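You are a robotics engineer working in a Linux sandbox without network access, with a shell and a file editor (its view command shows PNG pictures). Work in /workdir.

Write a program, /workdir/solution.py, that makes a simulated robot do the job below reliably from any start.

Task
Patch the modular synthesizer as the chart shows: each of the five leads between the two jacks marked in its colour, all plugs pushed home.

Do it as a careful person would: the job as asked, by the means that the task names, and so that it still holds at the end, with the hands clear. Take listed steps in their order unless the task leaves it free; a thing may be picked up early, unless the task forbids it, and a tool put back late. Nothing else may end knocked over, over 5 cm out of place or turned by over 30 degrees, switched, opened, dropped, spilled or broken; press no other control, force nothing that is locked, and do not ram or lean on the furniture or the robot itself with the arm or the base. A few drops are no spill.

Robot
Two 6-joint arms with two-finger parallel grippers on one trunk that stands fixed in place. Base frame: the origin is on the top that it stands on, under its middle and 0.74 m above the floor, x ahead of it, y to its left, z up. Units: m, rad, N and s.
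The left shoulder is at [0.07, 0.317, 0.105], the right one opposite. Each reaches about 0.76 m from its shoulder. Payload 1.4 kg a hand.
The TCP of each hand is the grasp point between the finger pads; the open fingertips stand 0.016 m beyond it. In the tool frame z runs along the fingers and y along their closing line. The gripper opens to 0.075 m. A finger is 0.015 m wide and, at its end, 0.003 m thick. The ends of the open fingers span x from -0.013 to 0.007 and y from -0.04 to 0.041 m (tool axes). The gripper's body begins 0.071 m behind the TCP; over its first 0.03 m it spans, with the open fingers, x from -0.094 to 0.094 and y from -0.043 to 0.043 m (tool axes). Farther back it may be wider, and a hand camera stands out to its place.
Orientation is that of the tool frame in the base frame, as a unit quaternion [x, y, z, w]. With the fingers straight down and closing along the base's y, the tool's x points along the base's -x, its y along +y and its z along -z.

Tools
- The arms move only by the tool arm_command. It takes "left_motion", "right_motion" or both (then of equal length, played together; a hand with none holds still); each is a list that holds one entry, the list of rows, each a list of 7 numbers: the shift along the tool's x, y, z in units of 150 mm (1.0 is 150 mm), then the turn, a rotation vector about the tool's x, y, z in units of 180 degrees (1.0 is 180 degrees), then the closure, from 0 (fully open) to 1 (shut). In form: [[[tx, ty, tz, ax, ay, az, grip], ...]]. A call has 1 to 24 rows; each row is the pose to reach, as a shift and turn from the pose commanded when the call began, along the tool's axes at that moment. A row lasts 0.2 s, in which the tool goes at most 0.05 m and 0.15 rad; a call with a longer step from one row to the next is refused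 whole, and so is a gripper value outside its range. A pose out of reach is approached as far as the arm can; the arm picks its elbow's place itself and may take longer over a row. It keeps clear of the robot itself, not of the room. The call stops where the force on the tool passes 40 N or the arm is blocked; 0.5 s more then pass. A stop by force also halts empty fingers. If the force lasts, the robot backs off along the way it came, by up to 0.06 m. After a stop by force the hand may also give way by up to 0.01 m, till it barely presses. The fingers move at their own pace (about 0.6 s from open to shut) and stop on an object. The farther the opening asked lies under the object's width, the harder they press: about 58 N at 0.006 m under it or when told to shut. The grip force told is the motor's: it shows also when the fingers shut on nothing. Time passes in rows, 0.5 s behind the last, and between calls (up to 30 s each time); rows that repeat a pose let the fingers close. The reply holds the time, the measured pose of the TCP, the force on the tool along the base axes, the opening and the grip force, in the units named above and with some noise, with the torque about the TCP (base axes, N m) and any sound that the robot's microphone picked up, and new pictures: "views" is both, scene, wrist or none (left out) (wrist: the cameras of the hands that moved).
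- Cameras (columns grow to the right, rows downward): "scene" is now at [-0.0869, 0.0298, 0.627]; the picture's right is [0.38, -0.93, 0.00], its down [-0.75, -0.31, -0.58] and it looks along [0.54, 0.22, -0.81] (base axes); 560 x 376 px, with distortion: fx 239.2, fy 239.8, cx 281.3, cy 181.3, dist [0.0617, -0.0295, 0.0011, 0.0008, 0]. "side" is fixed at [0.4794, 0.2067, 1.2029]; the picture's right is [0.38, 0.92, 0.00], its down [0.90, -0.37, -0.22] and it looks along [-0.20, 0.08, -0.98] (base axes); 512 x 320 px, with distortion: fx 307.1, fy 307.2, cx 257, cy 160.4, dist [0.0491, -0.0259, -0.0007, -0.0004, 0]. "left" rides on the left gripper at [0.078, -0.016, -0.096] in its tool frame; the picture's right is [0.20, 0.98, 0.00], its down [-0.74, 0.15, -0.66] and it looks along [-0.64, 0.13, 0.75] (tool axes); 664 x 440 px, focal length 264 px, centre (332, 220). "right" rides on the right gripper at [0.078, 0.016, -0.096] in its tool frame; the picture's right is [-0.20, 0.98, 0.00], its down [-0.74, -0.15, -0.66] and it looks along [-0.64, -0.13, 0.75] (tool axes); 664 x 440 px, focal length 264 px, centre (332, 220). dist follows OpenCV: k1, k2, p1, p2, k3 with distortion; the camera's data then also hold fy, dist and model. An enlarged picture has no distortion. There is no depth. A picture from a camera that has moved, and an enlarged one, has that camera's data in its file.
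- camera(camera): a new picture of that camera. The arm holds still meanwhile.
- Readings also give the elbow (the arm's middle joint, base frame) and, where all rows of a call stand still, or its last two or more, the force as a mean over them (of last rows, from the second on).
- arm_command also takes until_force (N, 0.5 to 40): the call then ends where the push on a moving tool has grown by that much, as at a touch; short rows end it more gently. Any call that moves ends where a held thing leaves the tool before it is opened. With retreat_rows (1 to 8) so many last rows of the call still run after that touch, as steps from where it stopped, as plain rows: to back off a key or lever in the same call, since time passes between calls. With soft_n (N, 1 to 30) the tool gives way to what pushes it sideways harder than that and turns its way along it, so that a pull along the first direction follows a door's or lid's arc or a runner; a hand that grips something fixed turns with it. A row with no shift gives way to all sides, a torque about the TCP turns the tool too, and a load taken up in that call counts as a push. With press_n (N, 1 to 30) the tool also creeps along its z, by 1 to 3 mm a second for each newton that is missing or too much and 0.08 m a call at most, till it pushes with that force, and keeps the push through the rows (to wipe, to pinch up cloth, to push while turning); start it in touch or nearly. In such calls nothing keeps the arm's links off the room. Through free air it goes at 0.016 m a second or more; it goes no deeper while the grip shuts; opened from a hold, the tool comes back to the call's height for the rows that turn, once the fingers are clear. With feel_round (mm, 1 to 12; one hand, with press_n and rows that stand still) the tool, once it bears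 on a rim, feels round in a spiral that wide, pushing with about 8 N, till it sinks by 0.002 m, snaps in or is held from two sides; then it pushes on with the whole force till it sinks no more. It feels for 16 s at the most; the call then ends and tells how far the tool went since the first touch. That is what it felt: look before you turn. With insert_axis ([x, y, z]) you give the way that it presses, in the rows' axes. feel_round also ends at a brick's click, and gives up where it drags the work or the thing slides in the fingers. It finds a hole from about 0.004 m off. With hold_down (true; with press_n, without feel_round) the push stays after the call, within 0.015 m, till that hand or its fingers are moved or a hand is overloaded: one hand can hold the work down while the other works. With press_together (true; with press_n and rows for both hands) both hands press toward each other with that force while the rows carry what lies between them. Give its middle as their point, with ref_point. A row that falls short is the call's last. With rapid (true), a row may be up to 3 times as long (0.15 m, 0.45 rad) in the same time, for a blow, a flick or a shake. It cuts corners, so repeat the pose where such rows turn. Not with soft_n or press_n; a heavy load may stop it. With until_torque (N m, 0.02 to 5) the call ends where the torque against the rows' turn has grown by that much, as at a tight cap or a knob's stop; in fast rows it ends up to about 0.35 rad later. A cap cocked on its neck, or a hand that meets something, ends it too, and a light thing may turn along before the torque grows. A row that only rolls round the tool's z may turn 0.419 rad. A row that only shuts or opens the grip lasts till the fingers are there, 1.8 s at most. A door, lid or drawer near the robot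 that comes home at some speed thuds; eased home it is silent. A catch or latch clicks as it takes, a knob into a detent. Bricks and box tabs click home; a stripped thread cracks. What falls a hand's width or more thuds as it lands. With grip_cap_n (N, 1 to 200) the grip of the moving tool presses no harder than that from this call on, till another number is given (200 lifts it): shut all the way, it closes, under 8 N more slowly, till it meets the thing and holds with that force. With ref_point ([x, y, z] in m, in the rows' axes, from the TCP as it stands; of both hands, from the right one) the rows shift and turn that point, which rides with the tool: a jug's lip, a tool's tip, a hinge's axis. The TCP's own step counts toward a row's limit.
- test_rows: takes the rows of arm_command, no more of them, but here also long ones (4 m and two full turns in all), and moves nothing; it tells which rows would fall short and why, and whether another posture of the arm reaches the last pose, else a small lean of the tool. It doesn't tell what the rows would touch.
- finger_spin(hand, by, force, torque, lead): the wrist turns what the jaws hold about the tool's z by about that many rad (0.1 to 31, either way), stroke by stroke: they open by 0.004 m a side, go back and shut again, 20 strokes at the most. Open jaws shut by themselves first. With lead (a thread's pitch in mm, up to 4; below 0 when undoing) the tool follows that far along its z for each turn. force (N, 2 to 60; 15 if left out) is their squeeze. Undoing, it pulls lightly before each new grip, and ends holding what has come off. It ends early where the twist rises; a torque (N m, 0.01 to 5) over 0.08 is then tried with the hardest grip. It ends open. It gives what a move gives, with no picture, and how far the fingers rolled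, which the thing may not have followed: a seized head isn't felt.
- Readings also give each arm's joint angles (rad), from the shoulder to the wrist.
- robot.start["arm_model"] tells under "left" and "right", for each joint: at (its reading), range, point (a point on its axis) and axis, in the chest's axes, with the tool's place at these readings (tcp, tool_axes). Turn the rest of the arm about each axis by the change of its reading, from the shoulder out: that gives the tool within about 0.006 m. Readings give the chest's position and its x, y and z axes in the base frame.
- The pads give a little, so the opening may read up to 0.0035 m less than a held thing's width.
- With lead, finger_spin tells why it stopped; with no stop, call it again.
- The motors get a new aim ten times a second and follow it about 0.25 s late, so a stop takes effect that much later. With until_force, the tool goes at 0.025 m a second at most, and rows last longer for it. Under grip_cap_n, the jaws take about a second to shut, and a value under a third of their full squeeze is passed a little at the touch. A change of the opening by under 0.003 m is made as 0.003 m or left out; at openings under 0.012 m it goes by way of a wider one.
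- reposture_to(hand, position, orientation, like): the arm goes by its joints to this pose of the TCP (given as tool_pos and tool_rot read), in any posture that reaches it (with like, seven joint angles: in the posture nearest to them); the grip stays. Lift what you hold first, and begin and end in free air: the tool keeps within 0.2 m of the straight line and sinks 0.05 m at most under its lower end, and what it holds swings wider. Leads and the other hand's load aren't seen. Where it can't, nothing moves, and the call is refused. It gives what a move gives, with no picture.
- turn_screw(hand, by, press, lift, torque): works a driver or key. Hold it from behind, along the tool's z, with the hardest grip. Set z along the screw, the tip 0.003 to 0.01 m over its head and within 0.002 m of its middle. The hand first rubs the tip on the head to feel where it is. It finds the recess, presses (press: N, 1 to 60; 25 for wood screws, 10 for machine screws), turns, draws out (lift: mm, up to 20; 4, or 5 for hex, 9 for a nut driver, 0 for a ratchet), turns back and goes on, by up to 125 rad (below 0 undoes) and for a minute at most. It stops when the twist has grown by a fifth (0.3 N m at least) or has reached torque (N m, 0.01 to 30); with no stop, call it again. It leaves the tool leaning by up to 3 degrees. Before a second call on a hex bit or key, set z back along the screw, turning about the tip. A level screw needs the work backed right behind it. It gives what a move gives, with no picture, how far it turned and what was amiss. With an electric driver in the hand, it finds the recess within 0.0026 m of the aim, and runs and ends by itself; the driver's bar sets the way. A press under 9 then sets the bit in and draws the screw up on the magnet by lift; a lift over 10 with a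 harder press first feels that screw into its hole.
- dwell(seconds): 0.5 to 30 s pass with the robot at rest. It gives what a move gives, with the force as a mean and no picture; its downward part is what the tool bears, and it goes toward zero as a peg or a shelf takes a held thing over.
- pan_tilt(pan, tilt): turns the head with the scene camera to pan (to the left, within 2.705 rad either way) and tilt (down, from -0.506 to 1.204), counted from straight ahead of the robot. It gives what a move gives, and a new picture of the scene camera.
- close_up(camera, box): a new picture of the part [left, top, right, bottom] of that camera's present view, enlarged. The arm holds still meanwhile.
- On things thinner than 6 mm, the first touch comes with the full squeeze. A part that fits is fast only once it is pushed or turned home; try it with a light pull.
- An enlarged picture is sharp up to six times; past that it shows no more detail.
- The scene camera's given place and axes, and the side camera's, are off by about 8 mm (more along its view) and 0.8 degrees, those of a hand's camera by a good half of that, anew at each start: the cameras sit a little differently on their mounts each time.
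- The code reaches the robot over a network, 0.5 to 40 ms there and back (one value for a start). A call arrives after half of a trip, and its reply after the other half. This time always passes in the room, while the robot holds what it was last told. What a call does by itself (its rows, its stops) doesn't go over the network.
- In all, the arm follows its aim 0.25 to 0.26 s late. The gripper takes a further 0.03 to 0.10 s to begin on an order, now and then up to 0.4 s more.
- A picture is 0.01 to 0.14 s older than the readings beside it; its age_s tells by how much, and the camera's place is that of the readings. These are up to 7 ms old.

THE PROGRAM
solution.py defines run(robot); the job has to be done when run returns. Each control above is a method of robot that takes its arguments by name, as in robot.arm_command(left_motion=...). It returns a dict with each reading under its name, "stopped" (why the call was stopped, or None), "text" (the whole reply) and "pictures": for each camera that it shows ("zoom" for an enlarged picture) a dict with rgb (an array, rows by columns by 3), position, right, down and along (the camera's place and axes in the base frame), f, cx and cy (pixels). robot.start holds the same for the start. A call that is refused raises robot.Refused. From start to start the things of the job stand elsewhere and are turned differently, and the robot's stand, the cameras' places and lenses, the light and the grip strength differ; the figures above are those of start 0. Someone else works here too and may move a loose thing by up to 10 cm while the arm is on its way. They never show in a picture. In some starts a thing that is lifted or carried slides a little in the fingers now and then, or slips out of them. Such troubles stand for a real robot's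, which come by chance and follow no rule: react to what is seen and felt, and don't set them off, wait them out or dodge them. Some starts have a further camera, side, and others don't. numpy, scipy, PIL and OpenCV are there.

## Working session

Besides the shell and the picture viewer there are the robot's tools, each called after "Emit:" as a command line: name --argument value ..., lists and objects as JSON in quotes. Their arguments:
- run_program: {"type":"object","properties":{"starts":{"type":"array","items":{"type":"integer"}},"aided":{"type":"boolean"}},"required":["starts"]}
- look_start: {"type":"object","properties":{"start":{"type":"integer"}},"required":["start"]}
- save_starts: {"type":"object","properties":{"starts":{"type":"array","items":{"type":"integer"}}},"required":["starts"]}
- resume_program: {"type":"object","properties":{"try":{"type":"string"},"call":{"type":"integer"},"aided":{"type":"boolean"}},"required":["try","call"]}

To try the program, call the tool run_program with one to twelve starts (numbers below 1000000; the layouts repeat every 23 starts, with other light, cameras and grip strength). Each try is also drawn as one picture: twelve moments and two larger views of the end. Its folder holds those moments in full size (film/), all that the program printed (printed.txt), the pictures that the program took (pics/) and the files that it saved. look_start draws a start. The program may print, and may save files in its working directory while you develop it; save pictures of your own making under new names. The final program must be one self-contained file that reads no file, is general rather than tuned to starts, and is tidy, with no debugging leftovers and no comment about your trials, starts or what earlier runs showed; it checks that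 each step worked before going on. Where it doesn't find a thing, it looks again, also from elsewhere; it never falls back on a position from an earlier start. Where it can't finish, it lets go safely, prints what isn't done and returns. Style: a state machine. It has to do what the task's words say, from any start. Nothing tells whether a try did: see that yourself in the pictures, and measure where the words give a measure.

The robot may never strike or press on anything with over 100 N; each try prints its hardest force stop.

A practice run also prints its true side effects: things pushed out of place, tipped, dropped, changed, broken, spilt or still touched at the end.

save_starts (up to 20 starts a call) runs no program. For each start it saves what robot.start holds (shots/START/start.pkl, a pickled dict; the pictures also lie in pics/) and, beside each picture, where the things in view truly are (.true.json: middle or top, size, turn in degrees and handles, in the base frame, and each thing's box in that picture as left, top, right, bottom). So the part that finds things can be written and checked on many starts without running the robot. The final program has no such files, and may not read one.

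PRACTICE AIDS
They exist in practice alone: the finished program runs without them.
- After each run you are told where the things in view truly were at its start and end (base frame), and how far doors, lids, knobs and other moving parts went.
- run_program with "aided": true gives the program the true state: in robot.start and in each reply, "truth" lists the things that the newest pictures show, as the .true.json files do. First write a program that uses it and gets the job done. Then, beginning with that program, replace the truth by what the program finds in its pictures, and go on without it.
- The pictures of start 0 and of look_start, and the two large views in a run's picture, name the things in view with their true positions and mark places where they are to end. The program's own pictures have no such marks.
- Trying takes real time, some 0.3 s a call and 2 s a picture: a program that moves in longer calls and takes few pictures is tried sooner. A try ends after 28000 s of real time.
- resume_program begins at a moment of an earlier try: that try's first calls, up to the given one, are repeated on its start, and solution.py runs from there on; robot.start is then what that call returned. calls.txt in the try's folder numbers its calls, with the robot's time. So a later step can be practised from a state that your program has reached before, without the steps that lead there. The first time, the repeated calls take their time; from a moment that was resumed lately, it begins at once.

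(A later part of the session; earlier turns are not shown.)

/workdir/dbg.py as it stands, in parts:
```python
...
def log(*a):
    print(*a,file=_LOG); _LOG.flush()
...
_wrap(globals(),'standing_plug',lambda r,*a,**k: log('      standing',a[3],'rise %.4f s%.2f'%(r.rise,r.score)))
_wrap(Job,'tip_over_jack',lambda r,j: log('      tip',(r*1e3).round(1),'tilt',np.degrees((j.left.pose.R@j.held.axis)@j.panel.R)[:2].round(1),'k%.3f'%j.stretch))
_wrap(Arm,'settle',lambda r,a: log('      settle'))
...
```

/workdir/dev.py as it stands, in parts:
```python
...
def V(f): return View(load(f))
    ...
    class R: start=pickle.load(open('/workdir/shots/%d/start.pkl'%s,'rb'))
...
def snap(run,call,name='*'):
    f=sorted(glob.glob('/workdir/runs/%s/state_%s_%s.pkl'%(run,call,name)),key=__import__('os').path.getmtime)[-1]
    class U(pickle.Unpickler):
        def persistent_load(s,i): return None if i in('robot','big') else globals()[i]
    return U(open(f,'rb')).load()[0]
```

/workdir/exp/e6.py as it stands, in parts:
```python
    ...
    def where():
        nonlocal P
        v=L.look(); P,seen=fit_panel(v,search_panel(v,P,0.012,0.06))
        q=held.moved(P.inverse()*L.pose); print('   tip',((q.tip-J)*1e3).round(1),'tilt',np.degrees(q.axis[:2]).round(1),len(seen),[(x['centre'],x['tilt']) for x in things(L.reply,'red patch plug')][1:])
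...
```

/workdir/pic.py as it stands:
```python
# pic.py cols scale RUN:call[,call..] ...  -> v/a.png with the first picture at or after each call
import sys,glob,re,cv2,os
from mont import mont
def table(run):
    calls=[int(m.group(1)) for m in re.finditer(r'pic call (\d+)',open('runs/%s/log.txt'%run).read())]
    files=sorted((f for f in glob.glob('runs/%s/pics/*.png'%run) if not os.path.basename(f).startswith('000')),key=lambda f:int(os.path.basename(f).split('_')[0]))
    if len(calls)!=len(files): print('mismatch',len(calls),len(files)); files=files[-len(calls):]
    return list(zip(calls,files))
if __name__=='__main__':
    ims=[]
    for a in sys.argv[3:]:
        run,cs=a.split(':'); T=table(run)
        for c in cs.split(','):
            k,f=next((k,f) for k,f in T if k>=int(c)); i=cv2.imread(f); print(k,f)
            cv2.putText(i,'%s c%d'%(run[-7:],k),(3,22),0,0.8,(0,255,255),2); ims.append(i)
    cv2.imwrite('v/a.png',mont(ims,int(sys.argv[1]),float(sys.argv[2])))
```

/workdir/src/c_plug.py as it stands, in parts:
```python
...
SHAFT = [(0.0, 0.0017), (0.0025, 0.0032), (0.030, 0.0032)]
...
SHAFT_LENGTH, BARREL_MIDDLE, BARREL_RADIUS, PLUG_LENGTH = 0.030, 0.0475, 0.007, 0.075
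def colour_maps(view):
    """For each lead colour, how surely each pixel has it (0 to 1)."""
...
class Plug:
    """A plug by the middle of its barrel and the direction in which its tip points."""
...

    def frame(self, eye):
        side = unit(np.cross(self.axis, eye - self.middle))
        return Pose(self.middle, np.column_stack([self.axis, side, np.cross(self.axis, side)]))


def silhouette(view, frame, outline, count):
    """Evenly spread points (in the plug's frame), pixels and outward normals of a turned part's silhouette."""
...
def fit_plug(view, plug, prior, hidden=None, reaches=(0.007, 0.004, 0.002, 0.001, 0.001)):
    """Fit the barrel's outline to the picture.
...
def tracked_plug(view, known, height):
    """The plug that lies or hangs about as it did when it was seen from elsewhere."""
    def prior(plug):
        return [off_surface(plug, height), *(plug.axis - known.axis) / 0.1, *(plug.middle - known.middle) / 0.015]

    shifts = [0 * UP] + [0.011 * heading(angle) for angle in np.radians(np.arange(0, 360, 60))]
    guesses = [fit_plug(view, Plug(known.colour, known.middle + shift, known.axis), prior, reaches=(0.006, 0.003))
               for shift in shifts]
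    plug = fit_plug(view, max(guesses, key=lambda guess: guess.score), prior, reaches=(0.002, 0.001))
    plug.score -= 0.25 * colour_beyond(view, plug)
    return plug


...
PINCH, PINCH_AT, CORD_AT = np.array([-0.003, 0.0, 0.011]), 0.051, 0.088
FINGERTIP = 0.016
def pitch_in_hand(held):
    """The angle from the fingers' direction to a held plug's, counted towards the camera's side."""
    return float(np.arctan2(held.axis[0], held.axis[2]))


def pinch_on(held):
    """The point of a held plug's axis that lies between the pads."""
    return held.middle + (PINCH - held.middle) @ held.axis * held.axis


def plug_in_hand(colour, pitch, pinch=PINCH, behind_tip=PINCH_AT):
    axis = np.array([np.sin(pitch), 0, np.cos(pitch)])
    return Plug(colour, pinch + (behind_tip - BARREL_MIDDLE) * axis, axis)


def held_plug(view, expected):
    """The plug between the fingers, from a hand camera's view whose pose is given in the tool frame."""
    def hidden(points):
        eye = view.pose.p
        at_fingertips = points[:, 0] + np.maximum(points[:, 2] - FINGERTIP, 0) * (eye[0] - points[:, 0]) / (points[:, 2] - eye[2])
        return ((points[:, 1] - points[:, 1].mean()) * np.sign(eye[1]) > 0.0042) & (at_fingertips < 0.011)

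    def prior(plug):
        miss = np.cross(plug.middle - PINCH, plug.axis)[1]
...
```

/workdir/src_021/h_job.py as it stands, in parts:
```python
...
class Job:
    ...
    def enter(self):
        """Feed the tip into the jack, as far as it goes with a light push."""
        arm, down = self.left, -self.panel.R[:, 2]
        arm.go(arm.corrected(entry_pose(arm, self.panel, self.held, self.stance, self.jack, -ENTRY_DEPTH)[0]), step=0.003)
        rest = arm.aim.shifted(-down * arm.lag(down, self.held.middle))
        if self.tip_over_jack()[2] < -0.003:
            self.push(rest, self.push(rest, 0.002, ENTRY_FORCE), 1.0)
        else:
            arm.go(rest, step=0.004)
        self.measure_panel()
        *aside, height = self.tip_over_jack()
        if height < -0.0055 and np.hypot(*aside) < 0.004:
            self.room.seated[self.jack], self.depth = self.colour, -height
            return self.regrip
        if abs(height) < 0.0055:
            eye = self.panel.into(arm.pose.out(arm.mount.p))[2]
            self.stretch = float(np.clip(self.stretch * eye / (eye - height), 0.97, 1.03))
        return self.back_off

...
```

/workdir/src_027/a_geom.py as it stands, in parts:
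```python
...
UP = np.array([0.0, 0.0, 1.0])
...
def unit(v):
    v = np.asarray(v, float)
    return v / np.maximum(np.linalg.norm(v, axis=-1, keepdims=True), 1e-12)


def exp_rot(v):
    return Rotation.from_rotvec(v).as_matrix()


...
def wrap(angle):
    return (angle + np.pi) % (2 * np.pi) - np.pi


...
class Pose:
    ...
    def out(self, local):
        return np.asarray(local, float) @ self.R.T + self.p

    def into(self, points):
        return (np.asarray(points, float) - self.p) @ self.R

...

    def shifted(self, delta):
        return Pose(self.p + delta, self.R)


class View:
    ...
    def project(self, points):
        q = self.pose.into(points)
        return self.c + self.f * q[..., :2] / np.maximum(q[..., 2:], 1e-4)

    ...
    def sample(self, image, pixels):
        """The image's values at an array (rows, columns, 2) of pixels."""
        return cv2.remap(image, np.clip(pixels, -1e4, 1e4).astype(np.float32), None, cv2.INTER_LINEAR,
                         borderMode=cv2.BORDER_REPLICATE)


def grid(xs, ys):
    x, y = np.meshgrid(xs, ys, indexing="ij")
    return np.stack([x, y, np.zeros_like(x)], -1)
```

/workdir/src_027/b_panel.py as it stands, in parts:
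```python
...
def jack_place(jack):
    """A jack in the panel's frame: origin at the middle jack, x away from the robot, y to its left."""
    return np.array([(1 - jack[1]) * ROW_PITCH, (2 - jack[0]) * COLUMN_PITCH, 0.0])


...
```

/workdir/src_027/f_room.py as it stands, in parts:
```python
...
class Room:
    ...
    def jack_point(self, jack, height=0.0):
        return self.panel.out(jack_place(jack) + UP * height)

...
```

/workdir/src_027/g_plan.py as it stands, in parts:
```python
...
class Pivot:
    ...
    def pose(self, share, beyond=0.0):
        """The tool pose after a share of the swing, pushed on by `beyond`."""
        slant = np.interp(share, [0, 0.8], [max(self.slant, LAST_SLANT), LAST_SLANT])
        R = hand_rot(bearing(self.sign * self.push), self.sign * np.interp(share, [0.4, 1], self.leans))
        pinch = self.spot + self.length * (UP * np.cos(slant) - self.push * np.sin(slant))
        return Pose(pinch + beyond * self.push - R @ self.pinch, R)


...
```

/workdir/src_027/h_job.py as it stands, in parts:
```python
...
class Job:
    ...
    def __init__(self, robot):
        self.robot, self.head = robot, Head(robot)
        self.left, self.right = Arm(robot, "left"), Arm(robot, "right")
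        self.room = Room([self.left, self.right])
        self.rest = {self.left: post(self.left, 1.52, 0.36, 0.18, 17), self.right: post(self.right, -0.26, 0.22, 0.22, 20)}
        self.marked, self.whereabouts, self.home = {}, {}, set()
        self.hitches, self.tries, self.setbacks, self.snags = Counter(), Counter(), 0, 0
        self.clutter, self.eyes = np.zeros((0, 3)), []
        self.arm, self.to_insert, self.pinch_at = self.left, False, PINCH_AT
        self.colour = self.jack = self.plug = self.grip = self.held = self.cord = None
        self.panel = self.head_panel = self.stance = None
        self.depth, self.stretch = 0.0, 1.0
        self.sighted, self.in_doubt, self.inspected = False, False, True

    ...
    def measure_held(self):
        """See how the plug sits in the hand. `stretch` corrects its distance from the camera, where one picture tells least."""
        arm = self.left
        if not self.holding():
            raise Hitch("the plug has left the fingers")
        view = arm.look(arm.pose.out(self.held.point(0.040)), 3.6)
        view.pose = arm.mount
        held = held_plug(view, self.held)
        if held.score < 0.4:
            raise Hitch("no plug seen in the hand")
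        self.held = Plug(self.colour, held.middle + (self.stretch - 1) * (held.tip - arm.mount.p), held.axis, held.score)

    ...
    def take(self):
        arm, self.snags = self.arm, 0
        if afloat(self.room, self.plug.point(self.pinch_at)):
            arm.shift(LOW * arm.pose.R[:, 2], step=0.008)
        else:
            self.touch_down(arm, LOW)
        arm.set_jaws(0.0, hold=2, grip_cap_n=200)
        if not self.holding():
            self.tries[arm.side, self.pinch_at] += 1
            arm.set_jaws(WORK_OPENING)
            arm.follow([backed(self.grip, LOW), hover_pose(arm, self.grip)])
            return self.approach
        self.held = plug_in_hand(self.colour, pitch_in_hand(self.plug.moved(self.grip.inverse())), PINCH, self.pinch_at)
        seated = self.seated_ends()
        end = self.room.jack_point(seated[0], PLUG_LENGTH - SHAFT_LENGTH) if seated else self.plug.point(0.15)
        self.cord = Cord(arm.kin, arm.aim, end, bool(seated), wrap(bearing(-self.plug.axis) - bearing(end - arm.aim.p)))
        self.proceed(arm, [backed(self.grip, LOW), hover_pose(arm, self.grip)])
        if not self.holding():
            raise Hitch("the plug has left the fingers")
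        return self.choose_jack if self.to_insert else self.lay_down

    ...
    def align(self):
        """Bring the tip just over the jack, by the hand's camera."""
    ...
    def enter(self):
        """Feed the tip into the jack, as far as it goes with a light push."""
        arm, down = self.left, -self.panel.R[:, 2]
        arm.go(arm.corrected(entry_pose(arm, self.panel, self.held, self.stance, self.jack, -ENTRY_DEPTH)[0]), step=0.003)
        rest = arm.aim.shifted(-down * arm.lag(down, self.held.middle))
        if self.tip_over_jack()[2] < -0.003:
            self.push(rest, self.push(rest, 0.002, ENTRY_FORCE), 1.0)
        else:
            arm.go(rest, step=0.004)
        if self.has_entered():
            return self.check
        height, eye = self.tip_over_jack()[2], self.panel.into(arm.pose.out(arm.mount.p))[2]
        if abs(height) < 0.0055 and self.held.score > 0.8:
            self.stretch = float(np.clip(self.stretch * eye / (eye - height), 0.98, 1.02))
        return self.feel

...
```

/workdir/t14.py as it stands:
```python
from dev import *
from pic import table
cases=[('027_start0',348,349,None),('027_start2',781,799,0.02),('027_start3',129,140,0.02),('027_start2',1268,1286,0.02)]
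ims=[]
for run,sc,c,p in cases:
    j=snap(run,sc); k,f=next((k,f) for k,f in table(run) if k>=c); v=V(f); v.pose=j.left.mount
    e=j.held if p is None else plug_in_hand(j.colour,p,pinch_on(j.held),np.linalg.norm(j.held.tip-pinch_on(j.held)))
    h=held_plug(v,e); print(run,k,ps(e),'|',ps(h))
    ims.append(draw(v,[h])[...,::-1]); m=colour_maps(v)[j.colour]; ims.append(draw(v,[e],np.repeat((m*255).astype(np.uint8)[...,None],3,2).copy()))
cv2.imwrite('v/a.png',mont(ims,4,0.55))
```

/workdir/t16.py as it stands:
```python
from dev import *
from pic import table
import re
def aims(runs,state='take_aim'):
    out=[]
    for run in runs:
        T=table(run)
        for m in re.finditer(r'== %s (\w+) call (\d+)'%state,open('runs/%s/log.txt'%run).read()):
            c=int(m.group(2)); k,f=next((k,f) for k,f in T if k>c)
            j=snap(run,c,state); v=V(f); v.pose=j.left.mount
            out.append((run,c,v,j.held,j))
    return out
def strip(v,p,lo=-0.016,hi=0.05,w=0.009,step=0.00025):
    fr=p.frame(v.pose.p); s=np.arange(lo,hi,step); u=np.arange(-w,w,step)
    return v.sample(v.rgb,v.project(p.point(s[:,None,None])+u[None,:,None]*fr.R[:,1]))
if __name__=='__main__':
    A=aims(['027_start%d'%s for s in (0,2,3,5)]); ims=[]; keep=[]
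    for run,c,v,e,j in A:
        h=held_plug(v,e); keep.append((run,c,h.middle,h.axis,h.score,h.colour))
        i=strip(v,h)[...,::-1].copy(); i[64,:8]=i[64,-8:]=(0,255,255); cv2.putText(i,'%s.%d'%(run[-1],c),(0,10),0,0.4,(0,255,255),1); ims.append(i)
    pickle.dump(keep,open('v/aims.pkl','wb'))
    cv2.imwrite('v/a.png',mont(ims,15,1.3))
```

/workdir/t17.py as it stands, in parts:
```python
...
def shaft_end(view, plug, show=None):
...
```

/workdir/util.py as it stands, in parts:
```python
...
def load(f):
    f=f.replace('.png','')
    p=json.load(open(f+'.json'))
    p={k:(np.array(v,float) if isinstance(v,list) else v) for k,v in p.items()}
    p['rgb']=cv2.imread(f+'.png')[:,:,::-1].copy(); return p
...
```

```bash
cd /workdir; python3 - <<'E'
s=open('src/c_plug.py').read()
old=s[s.index("def held_plug(view, expected):"):]
new='''def shaft_end(view, plug):
    """The pixel of the plug's tip, by the outline of the shaft's end near where it is expected; None if it is not seen."""
    _, spots, normals, _ = silhouette(view, plug.frame(view.pose.p), SHAFT[:2] + [(0.010, SHAFT[1][1])], 60)
    tip, millimetre = view.project(plug.tip), 0.001 * view.f / view.pose.into(plug.tip)[2]
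    ahead = unit(tip - view.project(plug.middle))
    light = np.log(cv2.GaussianBlur(view.rgb.astype(np.float32).mean(axis=2), (0, 0), 0.2 * millimetre) + 10)
    slopes = np.dstack(np.gradient(light)[::-1]) * millimetre
    steps = grid(np.arange(-12, 13, 0.2), np.arange(-1, 1.1, 0.2)).reshape(-1, 3)[:, :2]
    shifts = millimetre * steps @ [ahead, [-ahead[1], ahead[0]]]

    def edge(part, beyond=0.0):
        slope = view.sample(slopes, shifts[:, None] + spots[part] + beyond * millimetre * ahead)
        return np.mean((np.sum(slope * normals[part], axis=2) ** 2 / (np.sum(slope ** 2, axis=2) + 0.0005)) ** 3, axis=1)

    cap, sides = normals @ ahead > 0.3, np.abs(normals @ ahead) < 0.15
    match = 0.6 * edge(cap) + 0.4 * edge(sides) - 0.3 * edge(sides, 7.0) - 0.015 * np.abs(steps[:, 0] - 1)
    return tip + shifts[match.argmax()] if match.max() > 0.55 else None


def held_plug(view, expected):
    """The plug between the fingers, from a hand camera's view whose pose is given in the tool frame."""
    maps = colour_maps(view)
    member, foreign = maps[expected.colour], cv2.dilate(sum(maps.values()) - maps[expected.colour], np.ones((15, 15)))

    def hidden(points):
        eye = view.pose.p
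        at_fingertips = points[:, 0] + np.maximum(points[:, 2] - FINGERTIP, 0) * (eye[0] - points[:, 0]) / (points[:, 2] - eye[2])
        return ((points[:, 1] - points[:, 1].mean()) * np.sign(eye[1]) > 0.0042) & (at_fingertips < 0.011) \\
            | (view.sample(foreign, view.project(points)[None])[0] > 0.9)

    def prior(plug):
        miss = np.cross(plug.middle - PINCH, plug.axis)[1]
        return [plug.middle[1] / 0.004, plug.axis[1] / 0.025, miss / 0.006, (plug.middle - PINCH) @ plug.axis / 0.015]

    def unmoved(plug):
        return np.r_[plug.middle - expected.middle, plug.tip - expected.tip] / 0.0001

    def merit(plug):
        swing = abs(wrap(pitch_in_hand(plug) - pitch_in_hand(expected)))
        return plug.score - 0.1 * swing - expected.score * min(0.6 * swing + 30 * np.linalg.norm(plug.tip - expected.tip), 0.15)

    along, across = np.mgrid[-0.027:0.0271:0.003, -0.0105:0.0106:0.007]
    sign, guesses = np.where((np.abs(along) < 0.017) & (np.abs(across) < 0.007), 1.0, -0.7), []
    for pitch in pitch_in_hand(expected) + np.radians(np.arange(-108, 109, 6)):
        for behind_tip in np.arange(0.033, 0.0651, 0.004):
            plug = plug_in_hand(expected.colour, pitch, pinch_on(expected), behind_tip)
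            points = plug.frame(view.pose.p).out(np.stack([along, across, 0 * along], -1))
            guesses.append((np.sum(view.sample(member, view.project(points)) * sign), pitch, plug))
    guesses.sort(key=lambda guess: -guess[0])
    other = next(guess for guess in guesses if abs(guess[1] - guesses[0][1]) > 0.35)
    fits = [fit_plug(view, plug, prior, hidden) for plug in (guesses[0][2], other[2], expected)]
    best = max(*fits, *(fit_plug(view, expected, known, hidden, (0.0015, 0.001)) for known in (prior, unmoved)), key=merit)
    if best.score < 0.7:
        nearby = [plug_in_hand(expected.colour, pitch_in_hand(expected) + change, PINCH + [x, 0, z], BARREL_MIDDLE)
                  for change, x, z in product((-0.4, 0, 0.4), (-0.008, 0, 0.008), (-0.008, 0, 0.008))]
        fits = sorted((fit_plug(view, plug, prior, hidden, (0.005, 0.003)) for plug in nearby), key=merit)
        best = max(best, *(fit_plug(view, plug, prior, hidden, (0.002, 0.001, 0.001)) for plug in fits[-4:]), key=merit)
    for change, slide in product((-0.13, 0.13), (-0.004, 0.004)):
        if best.score < 0.85:
            axis = exp_rot([0, change, 0]) @ best.axis
            best = max(best, fit_plug(view, Plug(best.colour, best.middle + slide * axis, axis), prior, hidden), key=merit)
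    end = shaft_end(view, best) if abs(pitch_in_hand(best)) < 0.5 else None
    if end is None:
        return best
    whole = fit_plug(view, best, lambda plug: np.r_[prior(plug), view.project(plug.tip) - end], hidden, (0.004, 0.002, 0.001, 0.001))
    return whole if whole.score > 0.6 * best.score else best
'''
s=s.replace(old,new)
open('src/c_plug.py','w').write(s)
E
cat > t18.py <<'E'
from t16 import *
A=aims(['027_start%d'%s for s in (0,2,3,5)]); K=pickle.load(open('v/aims.pkl','rb')); ims=[]
for (run,c,v,e,j),k in zip(A,K):
    o=Plug(k[5],k[2],k[3],k[4]); h=held_plug(v,e)
    print(run[-1],c,'new s%.2f p%.1f old s%.2f p%.1f'%(h.score,np.degrees(pitch_in_hand(h)),o.score,np.degrees(pitch_in_hand(o))),'dtip',((h.tip-o.tip)*1e3).round(1),'mid',(h.middle*1e3).round(1))
E
time python3 t18.py; python3 t14.py
```

```text
0 56 new s0.73 p9.3 old s0.72 p7.9 dtip [-0.4 -0.1  2.1] mid [-9.8  1.5 21.2]
0 159 new s0.92 p4.0 old s0.93 p3.3 dtip [ 1.2 -0.  -0.8] mid [ 2.6  0.9 16.8]
0 300 new s0.77 p6.7 old s0.86 p3.6 dtip [-0.6  0.6  4.6] mid [-8.   1.3 17.7]
0 484 new s0.93 p-6.4 old s0.93 p-6.3 dtip [ 0.  -0.  -0.2] mid [-0.4  0.6  8. ]
0 589 new s0.91 p12.0 old s0.96 p8.9 dtip [-0.8  0.4  4.7] mid [-8.9  2.  24.5]
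0 690 new s0.98 p6.2 old s0.95 p5.0 dtip [0.4 0.2 1.1] mid [ 6.1  1.9 30.2]
0 797 new s0.93 p10.2 old s0.96 p8.4 dtip [-0.3 -0.   2.7] mid [-5.8  1.6 24.5]
0 902 new s0.94 p6.6 old s0.96 p5.4 dtip [-0.   0.   1.8] mid [ 7.1  1.2 15.7]
0 1021 new s0.75 p7.9 old s0.85 p6.2 dtip [0.1 0.2 2.1] mid [-7.4  1.2 20. ]
0 1127 new s0.83 p5.3 old s0.83 p5.3 dtip [ 0. -0. -0.] mid [-0.8  0.2  3.6]
2 56 new s0.91 p14.8 old s0.93 p11.6 dtip [-0.3 -0.3  3.6] mid [-10.    3.4  20.9]
2 125 new s0.65 p-4.1 old s0.74 p-6.4 dtip [-2.   0.8  6.4] mid [-0.2  3.3 16.5]
2 254 new s0.69 p13.3 old s0.71 p8.7 dtip [-0.6  0.4  5.6] mid [-5.8  3.3 17.1]
2 346 new s0.89 p5.0 old s0.98 p2.7 dtip [-0.9  0.5  5.2] mid [ 4.7  3.3 22.9]
2 452 new s0.88 p9.4 old s0.88 p9.4 dtip [-0.  0.  0.] mid [-6.   2.9 19.8]
2 554 new s0.42 p5.0 old s0.45 p8.3 dtip [  3.2  -0.9 -10.8] mid [11.1  2.  13.8]
2 725 new s0.75 p11.5 old s0.84 p7.7 dtip [-0.7  0.5  5. ] mid [-7.   3.3 17.2]
2 913 new s0.95 p6.1 old s0.96 p4.8 dtip [0.4 0.1 1.3] mid [ 7.7  2.7 16.4]
2 1033 new s0.89 p9.3 old s0.85 p0.3 dtip [10.4 -2.5 -0.4] mid [-5.4  2.5 15.6]
2 1055 new s0.86 p9.4 old s0.79 p-0.0 dtip [11.9 -2.7 -1.6] mid [-5.8  2.7 16.1]
2 1069 new s0.89 p9.9 old s0.88 p2.2 dtip [ 6.9 -1.3  1.7] mid [-6.   2.8 16.5]
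2 1087 new s0.80 p13.3 old s0.87 p1.5 dtip [12.8 -2.6 -0.3] mid [-5.1  2.6 16.6]
2 1101 new s0.86 p11.0 old s0.88 p2.4 dtip [ 9.  -2.   0.4] mid [-4.7  2.5 15.3]
2 1115 new s0.22 p4.9 old s0.09 p4.9 dtip [ 0.  0. -0.] mid [-1.4  1.6 13.4]
2 1357 new s0.68 p10.0 old s0.67 p5.2 dtip [-1.3  0.7  6.8] mid [-9.9  3.5 17.6]
2 1511 new s0.92 p3.3 old s0.97 p1.5 dtip [-0.7  0.3  3.6] mid [ 0.2  3.1 19.5]
3 80 new s0.94 p8.3 old s0.96 p6.6 dtip [ 0.4 -0.2  2. ] mid [ 6.5  0.  19.7]
3 261 new s0.90 p1.2 old s0.97 p-1.0 dtip [-0.9  0.   4.7] mid [ 2.7  0.5 19. ]
3 385 new s0.94 p9.8 old s0.95 p8.6 dtip [-0.2 -0.4  1.7] mid [-4.   0.4 11.4]
3 477 new s0.87 p6.7 old s0.93 p4.4 dtip [ 0.4 -0.1  2.8] mid [ 6.7 -0.1 18. ]
3 598 new s0.96 p-1.4 old s0.96 p-0.1 dtip [ 1.  -0.8 -3. ] mid [-0.7 -0.6  9.1]
3 698 new s0.93 p10.4 old s0.93 p9.4 dtip [-0.1 -0.1  1.6] mid [ 6.2  0.4 21.4]
3 847 new s0.90 p12.9 old s0.93 p10.1 dtip [-0.5 -0.2  3.7] mid [-4.6  0.8 18.3]
3 979 new s0.87 p6.3 old s0.97 p3.9 dtip [-0.5  0.   4.2] mid [ 8.1  0.6 12.4]
3 1076 new s0.69 p7.3 old s0.55 p8.3 dtip [ 0.4 -0.2 -1.5] mid [ 0.  -0.5  6.4]
3 1168 new s0.93 p0.9 old s0.97 p-0.9 dtip [-0.5 -0.   3.5] mid [ 5.7  0.3 16. ]
5 54 new s0.93 p13.5 old s0.93 p10.5 dtip [-0.7  0.1  4.6] mid [-9.6  1.2 29.2]
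5 122 new s0.92 p3.0 old s0.99 p1.2 dtip [ 0.2 -0.1  2.7] mid [ 3.4  0.7 24. ]
5 243 new s0.89 p6.8 old s0.98 p3.6 dtip [-1.3 -0.1  5.7] mid [-9.9  1.3 24.6]
5 331 new s0.93 p-0.2 old s0.99 p-1.5 dtip [-0.5 -0.   2.8] mid [ 3.4  0.8 20.6]
5 432 new s0.89 p-0.5 old s0.96 p-2.6 dtip [-1.8  0.5  5.8] mid [-10.1   1.1  31.9]
5 604 new s0.90 p8.9 old s0.97 p6.6 dtip [-0.5  0.1  4. ] mid [ 2.4  1.2 21.1]
5 1032 new s0.95 p8.9 old s0.96 p7.5 dtip [ 0.8 -0.3  0.9] mid [-5.3  0.5 24.4]
5 1139 new s0.92 p8.1 old s0.97 p6.2 dtip [-0.5  0.4  3.4] mid [ 2.7  1.  18.8]
027_start0 349 purple [-0.0061  0.      0.0126] tilt117 dir180 pitch-62.7 s0.00 | purple [-0.0035  0.0006 -0.0062] tilt118 dir179 pitch-61.2 s0.90
027_start2 799 blue [-0.004   0.0017  0.0031] tilt178 dir0 pitch1.1 s0.00 | blue [0.0025 0.0027 0.0177] tilt173 dir-177 pitch-6.8 s0.85
027_start3 140 yellow [-0.0055 -0.0005  0.0011] tilt178 dir0 pitch1.1 s0.00 | yellow [0.001  0.0004 0.0145] tilt173 dir-174 pitch-6.5 s0.86
027_start2 1286 red [-0.0034  0.0022  0.008 ] tilt178 dir0 pitch1.1 s0.00 | red [0.0021 0.0035 0.0194] tilt169 dir-176 pitch-10.7 s0.70
real	0m22.026s
user	0m21.301s
sys	0m0.478s
```

```bash
cd /workdir; cat > t19.py <<'E'
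from t16 import *
def truths(runs):
    out=[]
    for run in runs:
        L=open('runs/%s/log.txt'%run).read(); T=table(run)
        for m in re.finditer(r'== take_aim (\w+) call (\d+)(?:(?!== ).)*== align(?:(?!== ).)*== enter((?:(?!== ).)*)== check \w+ call (\d+)',L,re.S):
            c=int(m.group(2)); k,f=next((k,f) for k,f in T if k>c)
            j=snap(run,c,'take_aim'); v=V(f); v.pose=j.left.mount
            j2=snap(run,int(m.group(4)),'check')
            line=re.findall(r'pic call.*',m.group(3))[-1]; P=np.array([eval(x) for x in re.findall(r'\[[^\]]*\]',line)])
            jp=j2.room.jack_point(j2.jack); P=P[np.argmin(np.linalg.norm(P[:,:2]-jp[:2],axis=1))]
            d=0.030-(P[2]-0.074)
            tip=j2.left.pose.into(j2.panel.out(jack_place(j2.jack)-UP*d))
            out.append((run,c,v,j.held,tip,j2.left.pose.R.T@-j2.panel.R[:,2],d))
    return out
if __name__=='__main__':
    K={(k[0],k[1]):k for k in pickle.load(open('v/aims.pkl','rb'))}; E=[]
    for run,c,v,e,tip,down,d in truths(['027_start%d'%s for s in (0,2,3,5)]):
        k=K[run,c]; o=Plug(k[5],k[2],k[3],k[4]); h=held_plug(v,e); ray=unit(tip-v.pose.p); n=unit(np.cross([0,1,0],ray))
        B=np.array([n,np.cross(ray,n),ray]); E.append(np.r_[B@(o.tip-tip),B@(h.tip-tip)]*1e3)
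        print(run[-1],c,'d%.0f'%(d*1e3),'old',E[-1][:3].round(1),'new',E[-1][3:].round(1),'pitch %.0f %.0f hole %.0f'%tuple(np.degrees([pitch_in_hand(o),pitch_in_hand(h),np.arctan2(down[0],down[2])])))
    print(np.median(E,0).round(1),np.std(E,0).round(1))
E
python3 t19.py
```

```text
0 56 d18 old [-1.3 -0.7  0.7] new [-0.8 -1.   2.8] pitch 8 9 hole 8
0 159 d18 old [-0.7 -0.3  1.2] new [-0.  -0.2 -0. ] pitch 3 4 hole 4
0 300 d14 old [-1.3  0.  -3.3] new [0.2 0.2 1.1] pitch 4 7 hole 4
0 589 d18 old [-1.6  0.6  0.8] new [-0.4  0.6  5.3] pitch 9 12 hole 9
0 690 d18 old [-1.4 -0.6  1.6] new [-0.6 -0.5  2.5] pitch 5 6 hole 5
0 797 d17 old [-1.5 -0.9  0.3] new [-0.7 -1.1  2.8] pitch 8 10 hole 8
0 902 d14 old [-0.8 -1.1 -0. ] new [-0.2 -1.3  1.6] pitch 5 7 hole 5
0 1021 d17 old [-1.5  0.4 -0.7] new [-0.6  0.5  1.2] pitch 6 8 hole 6
2 56 d18 old [-0.9  0.5 -0.4] new [ 0.3 -0.2  2.9] pitch 12 15 hole 11
2 125 d12 old [-1.6  0.  -3.6] new [-0.5  0.1  3.1] pitch -6 -4 hole -6
2 254 d10 old [-1.9  0.5 -3. ] new [-0.1  0.3  2.3] pitch 9 13 hole 9
2 346 d14 old [-0.5  0.3 -1.2] new [0.7 0.2 4. ] pitch 3 5 hole 3
2 554 d18 old [-1.1  0.8  7.3] new [-2.1  1.1 -3.9] pitch 8 5 hole 8
2 913 d16 old [-0.4  0.8 -0.4] new [0.4 0.8 0.7] pitch 5 6 hole 4
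2 1357 d10 old [-0.9  0.1 -3.7] new [1.1 0.  3. ] pitch 5 10 hole 5
2 1511 d18 old [-0.4  0.6 -0.7] new [0.5 0.5 2.9] pitch 2 3 hole 2
3 80 d17 old [-0.1 -0.7  0.5] new [ 1.1 -1.   2.2] pitch 7 8 hole 7
3 261 d17 old [-0.9  0.3 -1.2] new [ 0.2 -0.1  3.4] pitch -1 1 hole -1
3 385 d18 old [-1.5  1.   1.9] new [-0.9  0.5  3.4] pitch 9 10 hole 9
3 477 d14 old [-0.4 -0.5 -2. ] new [ 1.  -0.9  0.4] pitch 4 7 hole 4
3 598 d17 old [-0.1 -0.1 -0.3] new [-0.6 -0.6 -3.4] pitch -0 -1 hole -0
3 698 d18 old [-0.1  0.7  0.5] new [0.4 0.4 2. ] pitch 9 10 hole 9
3 847 d18 old [-1.1  0.8  1.8] new [-0.   0.3  5.3] pitch 10 13 hole 10
3 979 d16 old [-1.2 -0.1 -0.5] new [-0.  -0.4  3.5] pitch 4 6 hole 4
3 1076 d16 old [-0.8 -0.2 -1.7] new [-1.1 -0.2 -3.3] pitch 8 7 hole 9
3 1168 d18 old [-0.5 -0.1 -1.4] new [ 0.5 -0.4  2. ] pitch -1 1 hole -1
5 54 d15 old [-2.   0.1  0.4] new [-0.8 -0.1  4.8] pitch 10 14 hole 11
5 122 d16 old [-1.3 -0.4 -0.8] new [-0.  -0.7  1.5] pitch 1 3 hole 1
5 243 d15 old [-1.7  0.2 -0.7] new [-0.3 -0.4  5. ] pitch 4 7 hole 4
5 331 d15 old [-1.   1.  -0.3] new [-0.3  0.7  2.4] pitch -2 -0 hole -1
5 432 d18 old [-0.2  1.1 -3.1] new [0.8 1.1 2.9] pitch -3 -0 hole -3
5 604 d17 old [-2.  -0.3  0.1] new [-0.9 -0.7  4. ] pitch 7 9 hole 7
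5 1032 d18 old [-1.7  0.1 -0.1] new [-0.7 -0.3  0.4] pitch 8 9 hole 7
5 1139 d12 old [-2.  -0.1  0.7] new [-1.2 -0.1  4. ] pitch 6 8 hole 6
[-1.1  0.1 -0.4 -0.1 -0.1  2.6] [0.6 0.6 2.  0.7 0.6 2.2]
```

```bash
cd /workdir; python3 - <<'E'
s=open('src/c_plug.py').read()
old=s[s.index("    whole = fit_plug(view, best, lambda"):]
new='''    lead = 0.0011 * np.cross([0, 1, 0], unit(best.tip - view.pose.p))  # the barrel's outline puts the tip that far short
    whole = fit_plug(view, best, lambda plug: np.r_[prior(plug), view.project(plug.tip + lead) - end], hidden,
                     (0.004, 0.002, 0.001, 0.001))
    return whole.shifted(lead) if whole.score > 0.6 * best.score else best
'''
s=s.replace(old,new)
s=s.replace('''    def frame(self, eye):''','''    def shifted(self, delta):
        return Plug(self.colour, self.middle + delta, self.axis, self.score)

    def frame(self, eye):''')
s=s.replace("fit_plug(view, Plug(known.colour, known.middle + shift, known.axis), prior, reaches=(0.006, 0.003))\n               for shift in shifts]","fit_plug(view, known.shifted(shift), prior, reaches=(0.006, 0.003)) for shift in shifts]")
open('src/c_plug.py','w').write(s)
s=open('src/h_job.py').read()
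s=s.replace('''        """See how the plug sits in the hand. `stretch` corrects its distance from the camera, where one picture tells least."""''','''        """See how the plug sits in the hand. `farther` corrects its distance from the camera, where a picture tells least."""''')
s=s.replace("held = held_plug(view, self.held)\n","held = held_plug(view, self.held.shifted(-self.farther))\n")
s=s.replace("self.held = Plug(self.colour, held.middle + (self.stretch - 1) * (held.tip - arm.mount.p), held.axis, held.score)","self.held = held.shifted(self.farther)")
s=s.replace("self.depth, self.stretch = 0.0, 1.0","self.depth, self.farther = 0.0, np.zeros(3)")
s=s.replace('''        if abs(height) < 0.0055 and self.held.score > 0.8:
            self.stretch = float(np.clip(self.stretch * eye / (eye - height), 0.98, 1.02))
''','''        if abs(height) < 0.0055:
            change = (self.held.tip - arm.mount.p) * height / (eye - height)
            self.held, self.farther = self.held.shifted(change), self.farther + change
''')
s=s.replace("arm, self.snags = self.arm, 0\n","arm, self.snags, self.farther = self.arm, 0, np.zeros(3)\n")
open('src/h_job.py','w').write(s)
s=open('dbg.py').read()
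s=s.replace("'k%.3f'%j.stretch","'k%.1f'%(j.farther[2]*1e3)")
open('dbg.py','w').write(s)
E
python3 t19.py | tail -1; export W=150; X="route\|pic" ./seg.sh 027_start3 179 191 | cut -c1-130 | head -22; X="route\|pic" ./seg.sh 027_start5 490 511 | cut -c1-130 | head -30
```

```text
[-1.1  0.1 -0.4 -0.  -0.1 -0.4] [0.6 0.6 2.  0.7 0.6 1.4]
== turn_plug yellow call 179 t214
 pivot ([.235, .37 , .031]), push, -79, slant, 77, [-20., 16.]), L0.052, strain .048 w195)
 l T t216.6 p [.192 -.016 .158] z [-.03 -.11 -.99] f151 err [1.9 2.3 -2.3] o .0126 52.8
 l T t217.7 p [.247 .055 .161] z [.04 -.07 -1.] f143 err [-.5 .8 -.8] o .0126 53.2
 l T t218.8 p [.287 .133 .164] z [.08 -.01 -1.] f136 err [1.8 -1.6 .9] o .0126 53.2
 l T t219.9 p [.302 .213 .165] z [.1 .07 -.99] f128 err [.2 -1.8 -.2] o .0126 53.2
 l T t221.0 p [.299 .288 .166] z [.09 .15 -.98] f121 err [-.3 -3.4 -.] o .0126 53.3
 l T t222.1 p [.281 .357 .165] z [.06 .23 -.97] f114 err [.1 -2.3 -.9] o .0126 52.8
 l T t223.2 p [.25 .411 .164] z [-. .29 -.96] f106 err [1.1 -2.4 .2] o .0126 53.1
 l T t224.4 p [.226 .44 .142] z [-.06 .33 -.94] f100 err [.7 -1.9 -.1] o .0126 53.5
 l T t225.5 p [.227 .442 .088] z [-.06 .33 -.94] f100 err [.1 -.4 1.3] o .0126 53.6
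HITCH row 2 : the force on the tool passed its limit at 40 N (the readings are from after the stop); the commanded pose is now the
== recover yellow call 189 t227
 l t227.3 p [.222 .441 .057] z [-.06 .33 -.94] f100 err [. . .] o .0126 53.1
 l T t228.2 p [.221 .44 .085] z [-.07 .33 -.94] f100 err [-1.6 -.4 -2.2] o .0126 53.7
== turn_plug green call 490 t479
 pivot ([.319, .461, .034]), push, -65, slant, 57, [-30., 21.]), L0.048, strain .000 w-132)
 l T t480.0 p [.343 .502 .105] z [.08 -.11 -.99] f-161 err [1.1 -2.1 -2.2] o .0126 56.3
 l T t480.7 p [.343 .503 .132] z [.13 -.07 -.99] f-162 err [1.8 -1.8 -2.1] o .0126 57.2
 l T t481.4 p [.341 .503 .158] z [.16 -.04 -.99] f-161 err [.8 -.1 -2.] o .0126 57.2
 l T t482.4 p [.331 .504 .154] z [.11 .01 -.99] f-171 err [1.1 -.2 -1.1] o .0126 56.7
 l T t483.3 p [.322 .506 .151] z [.05 .06 -1.] f177 err [1.4 .3 -1.] o .0126 57.0
 l T t484.2 p [.313 .508 .15] z [-.01 .12 -.99] f167 err [.4 .4 -.8] o .0126 56.8
 l T t485.2 p [.307 .509 .15] z [-.07 .18 -.98] f157 err [1.4 -.5 -1.] o .0126 57.4
 l T t486.2 p [.302 .511 .15] z [-.11 .24 -.96] f147 err [1.5 -.4 -1.3] o .0126 57.0
 l T t487.1 p [.298 .512 .153] z [-.15 .31 -.94] f137 err [1. -.7 -.7] o .0126 56.8
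 l T t488.0 p [.297 .513 .156] z [-.18 .38 -.91] f126 err [1.2 -.5 -1.] o .0126 57.1
 l T t488.9 p [.296 .512 .158] z [-.21 .45 -.87] f114 err [1.4 -1.6 -1.5] o .0126 56.8
 l T t489.7 p [.297 .513 .144] z [-.2 .45 -.87] f115 err [. -1.2 1.4] o .0126 56.5
 l T t490.4 p [.299 .515 .129] z [-.19 .45 -.87] f115 err [1.2 -. 4.1] o .0126 57.1
 l T t491.1 p [.3 .514 .11] z [-.2 .45 -.87] f115 err [1.7 -.9 3.] o .0126 57.5
 l T t491.9 p [.3 .514 .096] z [-.18 .46 -.87] f115 err [3.1 -.3 6.] o .0126 56.9 the left forearm leant on something, up to 5 N
 l T t492.6 p [.298 .514 .079] z [-.18 .46 -.87] f115 err [3. .4 6.4] o .0126 56.6 the left forearm leant on something, up to 10 N
 l t493.8 p [.297 .513 .078] z [-.19 .46 -.87] f115 err [2.4 -.5 5.4] o .0133 7.1 the left forearm leant on something, up to 6 N
HITCH row 4 : the arm was blocked; the commanded pose is now the measured one
== recover green call 508 t495
 l t496.6 p [.307 .496 .079] z [-.18 .46 -.87] f115 err [.1 .3 .1] o .0126 56.9
 l T t497.3 p [.305 .495 .091] z [-.19 .45 -.87] f115 err [-1.5 . -2.4] o .0126 56.7
 l T t498.0 p [.304 .495 .107] z [-.19 .46 -.87] f115 err [-2. -.2 -2.] o .0126 57.2
```

```bash
cd /workdir; cat src/f_room.py; grep -h "leant\|rammed\|struck" runs/027_start*/log.txt | sed 's/err.*the left/ /' | cut -c1-150; grep -A14 "== turn_plug yellow call 179" runs/027_start3/log.txt | tail -4 | cut -c1-200
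```

```text
# ------------------------------------------------------------------ keeping clear of things

# The hand as spheres in the tool frame: a finger (x, z, radius) and the body (x, y, z, radius).
FINGER = np.array([(0.004, 0.013, 0.003), (-0.010, 0.013, 0.003), (0.003, -0.003, 0.005), (-0.016, -0.003, 0.005),
                   (0.001, -0.028, 0.009), (-0.030, -0.028, 0.009), (0.000, -0.056, 0.013), (-0.048, -0.054, 0.013),
                   (-0.082, -0.072, 0.012)])
BODY = np.array([(x, y, -0.094, 0.023) for x in (-0.012, -0.070) for y in (-0.022, 0.022)]
                + [(-0.044, 0, -0.125, 0.042), (-0.044, 0, -0.166, 0.038)])
TABLE = (np.array([-0.08, -0.38]), np.array([0.53, 0.95]))
BENCH = (np.array([0.508, -0.2, -1.0]), np.array([2.0, 2.0, 0.135]))
KNOB_ROW, CORD_ZONE, CORD_LENGTH = 0.078, 0.13, 0.36


def hand_spheres(arm, pose, opening):
    """Centres and radii of the spheres that cover a hand; the eight at the fingertips come first."""
    fingers = [(x, side * (opening / 2 + r), z, r) for x, z, r in FINGER for side in (-1, 1)]
    camera = [(*arm.mount.p, 0.017), (*(arm.mount.p + BODY[-2, :3]) / 2, 0.012)]
    spheres = np.r_[fingers, BODY, camera]
    return pose.out(spheres[:, :3]), spheres[:, 3]


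class Cord:
    """The cord from a hand at `pose` to the lead's other end, which is `fixed` if that plug is seated.

    `winding` is the angle by which it is wound round the fingers.
    """

    def __init__(self, kin, pose, end, fixed, winding):
        self.kin, self.pose, self.end, self.fixed, self.winding = kin, pose, end, fixed, winding

    def moved(self, pose):
        turn = self.kin.facing(pose) - self.kin.facing(self.pose)
        orbit = wrap(bearing(self.end - pose.p) - bearing(self.end - self.pose.p))
        return Cord(self.kin, pose, self.end, self.fixed, self.winding + turn - orbit)

    def strain(self, held):
        """By how much the cord is drawn out beyond a safe length."""
        plug = held.moved(self.pose)
        way = self.end - plug.point(PLUG_LENGTH)
        bends = np.arccos(np.clip([-plug.axis @ unit(way), -unit(way)[2]], -1, 1))
        wound = max(abs(self.winding) - 1.0 - 2.1 * abs(held.axis[0]), 0)
        needed = np.linalg.norm(way) + 0.018 * np.sum(bends - np.sin(bends)) + 0.03 * wound
        return self.fixed * max(needed - 0.8 * CORD_LENGTH, 0)


class Room:
    """Where the synthesizer, the chart and the seated plugs are, and how far the arms keep from them."""

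    def __init__(self, arms):
        self.arms = arms
        self.panel = self.chart = None
        self.seated = {}

    def jack_point(self, jack, height=0.0):
        return self.panel.out(jack_place(jack) + UP * height)

    def free_jacks(self):
        return [jack for jack in JACKS if jack not in self.seated]

    def level_at(self, point):
        """The height of what lies under a point."""
        x, y, _ = self.panel.into(point)
        return PANEL_Z if CASE_X[0] < x < CASE_X[1] and abs(y) < CASE_Y and point[2] > PANEL_Z - 0.008 else 0.0

    def chart_distance(self, points):
        return box_distance(self.chart.into(points), [-0.3, -0.216, -0.2], [0.17, 0.216, 0.006])

    def case_distance(self, points):
        return box_distance(self.panel.into(points), [CASE_X[0], -CASE_Y, -1.0], [CASE_X[1], CASE_Y, 0.002])

    def cord_distance(self, points):
        """The distance to the space over the panel that the cords of seated plugs may fill."""
        if not self.seated:
            return np.ones(len(points))
        places = np.array([jack_place(jack) for jack in self.seated])
        low, high = places.min(axis=0) - 0.06, places.max(axis=0) + [0.06, 0.06, CORD_ZONE]
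        return box_distance(self.panel.into(points), low, high)

    def may_hook(self, arm, pose):
        """Whether the hand's body or camera is so near that the loop of a patched cord could lie over it."""
        points, radii = hand_spheres(arm, pose, 0.0)
        spans = Counter()
        for jack, colour in self.seated.items():
            spans[colour] += np.linalg.norm(points - self.jack_point(jack, 0.045), axis=1)[-8:] - radii[-8:]
        return any(span.min() < CORD_LENGTH + 0.04 for colour, span in spans.items()
                   if list(self.seated.values()).count(colour) == 2)

    def distance(self, points, ignore=None):
        """The distance to the nearest thing that stands on the table or beside it."""
        distances = [box_distance(points, *BENCH), rod_distance(points, 0 * UP, UP) - 0.04]
        if self.panel is not None:
            local = self.panel.into(points)
            knobs = box_distance(local, [KNOB_ROW - 0.011, -0.135, 0], [KNOB_ROW + 0.011, 0.135, 0.015])
            distances += [knobs, self.chart_distance(points)]
            distances += [rod_distance(local, jack_place(jack), jack_place(jack) + 0.04 * UP) - BARREL_RADIUS
                          for jack in self.seated if jack != ignore]
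        return np.min(distances, axis=0)

    def in_sight(self, eye, places, height):
        """Which places lie on the table (height 0) or the panel, with neither chart nor case in front of them."""
        def crosses(frame, low, high):
            a, b = frame.into(eye), frame.into(places)
            share = a[2] / np.where(b[..., 2] == a[2], 1e-9, a[2] - b[..., 2])
            at = (a + share[..., None] * (b - a))[..., :2]
            return (share > 0) & (share < 1.15) & np.all((at > low) & (at < high), axis=-1)

        on_case = crosses(self.panel, [CASE_X[0], -CASE_Y], [CASE_X[1], CASE_Y])
        if height:
            return on_case
        on_table = np.all((places[..., :2] > TABLE[0]) & (places[..., :2] < TABLE[1]), axis=-1)
        return on_table & ~on_case & ~crosses(self.chart, [-0.13, -0.2], [0.16, 0.2])

    def loose_plugs(self, view, colour, centre, half, known=None):
        """The plugs of a colour that lie about within `half` of `centre`, or near a `known` one; the clearest first."""
        def apart(plug, point):
            return np.linalg.norm(np.cross(point - plug.middle, unit(plug.middle - view.pose.p)))

        plugs = [plug for height in (0.0, PANEL_Z) for plug in
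                 lying_plugs(view, colour, centre, half, height, lambda p: self.in_sight(view.pose.p, p, height))]
        if known is not None:
            plugs.append(tracked_plug(view, known, self.level_at(known.middle)))
        standing = [self.jack_point(jack, 0.0175) for jack in self.seated if self.seated[jack] == colour]
        loose = []
        for plug in sorted(plugs, key=lambda p: -p.score):
            if plug.score > 0.45 and self.case_distance(plug.middle) > -0.02 \
                    and all(apart(plug, point) > 0.012 + 0.025 * plug.axis[2] ** 2 for point in standing) \
                    and all(apart(plug, other.middle) > 0.012 for other in loose):
                loose.append(plug)
        return loose

    def clutter(self, view, colour):
        """Places on the table where a picture shows leads of other colours."""
        places = grid(*(np.arange(low, high, 0.004) for low, high in zip(*TABLE)))
        pixels = view.project(places)
        others = sum(member for other, member in colour_maps(view).items() if other != colour)
        return places[(view.sample(others, pixels) > 0.5) & view.inside(pixels) & self.in_sight(view.pose.p, places, 0)]

    def clearance(self, arm, pose, opening, held=None, touching=False, ignore=None):
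        """The least gap between the arm at this pose and anything else; negative if it can't take the pose.

        `held` is a plug in the tool frame. With `touching`, the fingertips may rest on the table or the panel.
        """
        q = arm.kin.joints(pose)
        if q is None or arm.kin.slack(pose) < 0:
            return -1.0
        _, elbow, fore, _ = arm.kin.links(q)
        points, radii = hand_spheres(arm, pose, opening)
        points, radii = np.r_[points, np.linspace(fore, elbow, 5)], np.r_[radii, np.full(5, 0.036)]
        if held is not None:
            points = np.r_[points, pose.out([held.tip, held.middle, held.point(PLUG_LENGTH)])]
            radii = np.r_[radii, 0.003, BARREL_RADIUS, 0.003]
        ground = points[:, 2].copy() if self.panel is None else np.minimum(points[:, 2], self.case_distance(points))
        if touching:
            ground[:8] = 1.0 if self.level_at(pose.p) else self.case_distance(points[:8])
        gaps = [ground, self.distance(points, ignore)]
        for other in self.arms:
            if other is not arm:
                joints = [*other.kin.links(other.kin.joints(other.pose)), other.pose.p]
                gaps += [rod_distance(points, a, b) - 0.08 for a, b in zip(joints, joints[1:])]
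        return float((np.min(gaps, axis=0) - radii).min())

    def route(self, arm, goal, held=None, cord=None):
        """Poses that lead from the arm's aim to the goal with the most room, and the least gap on the way."""
        kin, start = arm.kin, arm.kin.eased(arm.aim, 0.0) or arm.pose

        def raised(pose, height, reach):
            offset = (pose.p - kin.base) * [1, 1, 0]
            p = kin.base + unit(offset) * np.clip(np.linalg.norm(offset), 0.2 * (reach < 1), reach)
            return kin.eased(Pose(p + UP * max(height, pose.p[2]), pose.R), 0.07)

        options = [[]]
        for height in (0.11, 0.16, 0.21, 0.27):
            first, last = raised(start, height, 1.0), raised(goal, height, 1.0)
            options += [[first], [first, last], [first, raised(start, height, 0.27), raised(goal, height, 0.27), last]]
        best = (np.inf, None, -1.0)
        for vias in options:
            if all(via is not None for via in vias):
                path = kin.sweep([start, *vias, goal])
                cost, least, trailing = 0.0, np.inf, cord
                for before, pose in zip([start] + path, path):
                    points, radii = hand_spheres(arm, pose, arm.jaws)
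                    swept = np.linalg.norm(points - hand_spheres(arm, before, arm.jaws)[0], axis=1)
                    gap = max(self.clearance(arm, pose, arm.jaws, held), -0.05)
                    among_cords = np.clip(1 - (self.cord_distance(points) - radii) / 0.02, 0, 2)
                    trailing = trailing and trailing.moved(pose)
                    taut = trailing.strain(held) if trailing else 0.0
                    tight = 600 * max(0.025 - gap, 0) + 8000 * max(0.008 - gap, 0)
                    cost += swept.max() * (1 + tight + 400 * taut) + 6 * (swept * among_cords).max()
                    least = min(least, gap)
                    if cost > best[0]:
                        break
                else:
                    best = (cost, path, least)
        return best[1:]
    l T t491.9 p [0.3   0.514 0.096] z [-0.18  0.46 -0.87] f115   forearm leant on something, up to 5 N
    l T t492.6 p [0.298 0.514 0.079] z [-0.18  0.46 -0.87] f115   forearm leant on something, up to 10 N
    l  t493.8 p [0.297 0.513 0.078] z [-0.19  0.46 -0.87] f115   forearm leant on something, up to 6 N
    l T t225.5 p [0.227 0.442 0.088] z [-0.06  0.33 -0.94] f100 err [ 0.1 -0.4  1.3] F [ 1.2 -0.2  1.2] o 0.0126 53.6
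HITCH row 2 : the force on the tool passed its limit at 40 N (the readings are from after the stop); the commanded pose is now the measured one
== recover yellow call 189 t227
    l  t227.3 p [0.222 0.441 0.057] z [-0.06  0.33 -0.94] f100 err [0. 0. 0.] F [-0.4  0.6  0.8] o 0.0126 53.1
```

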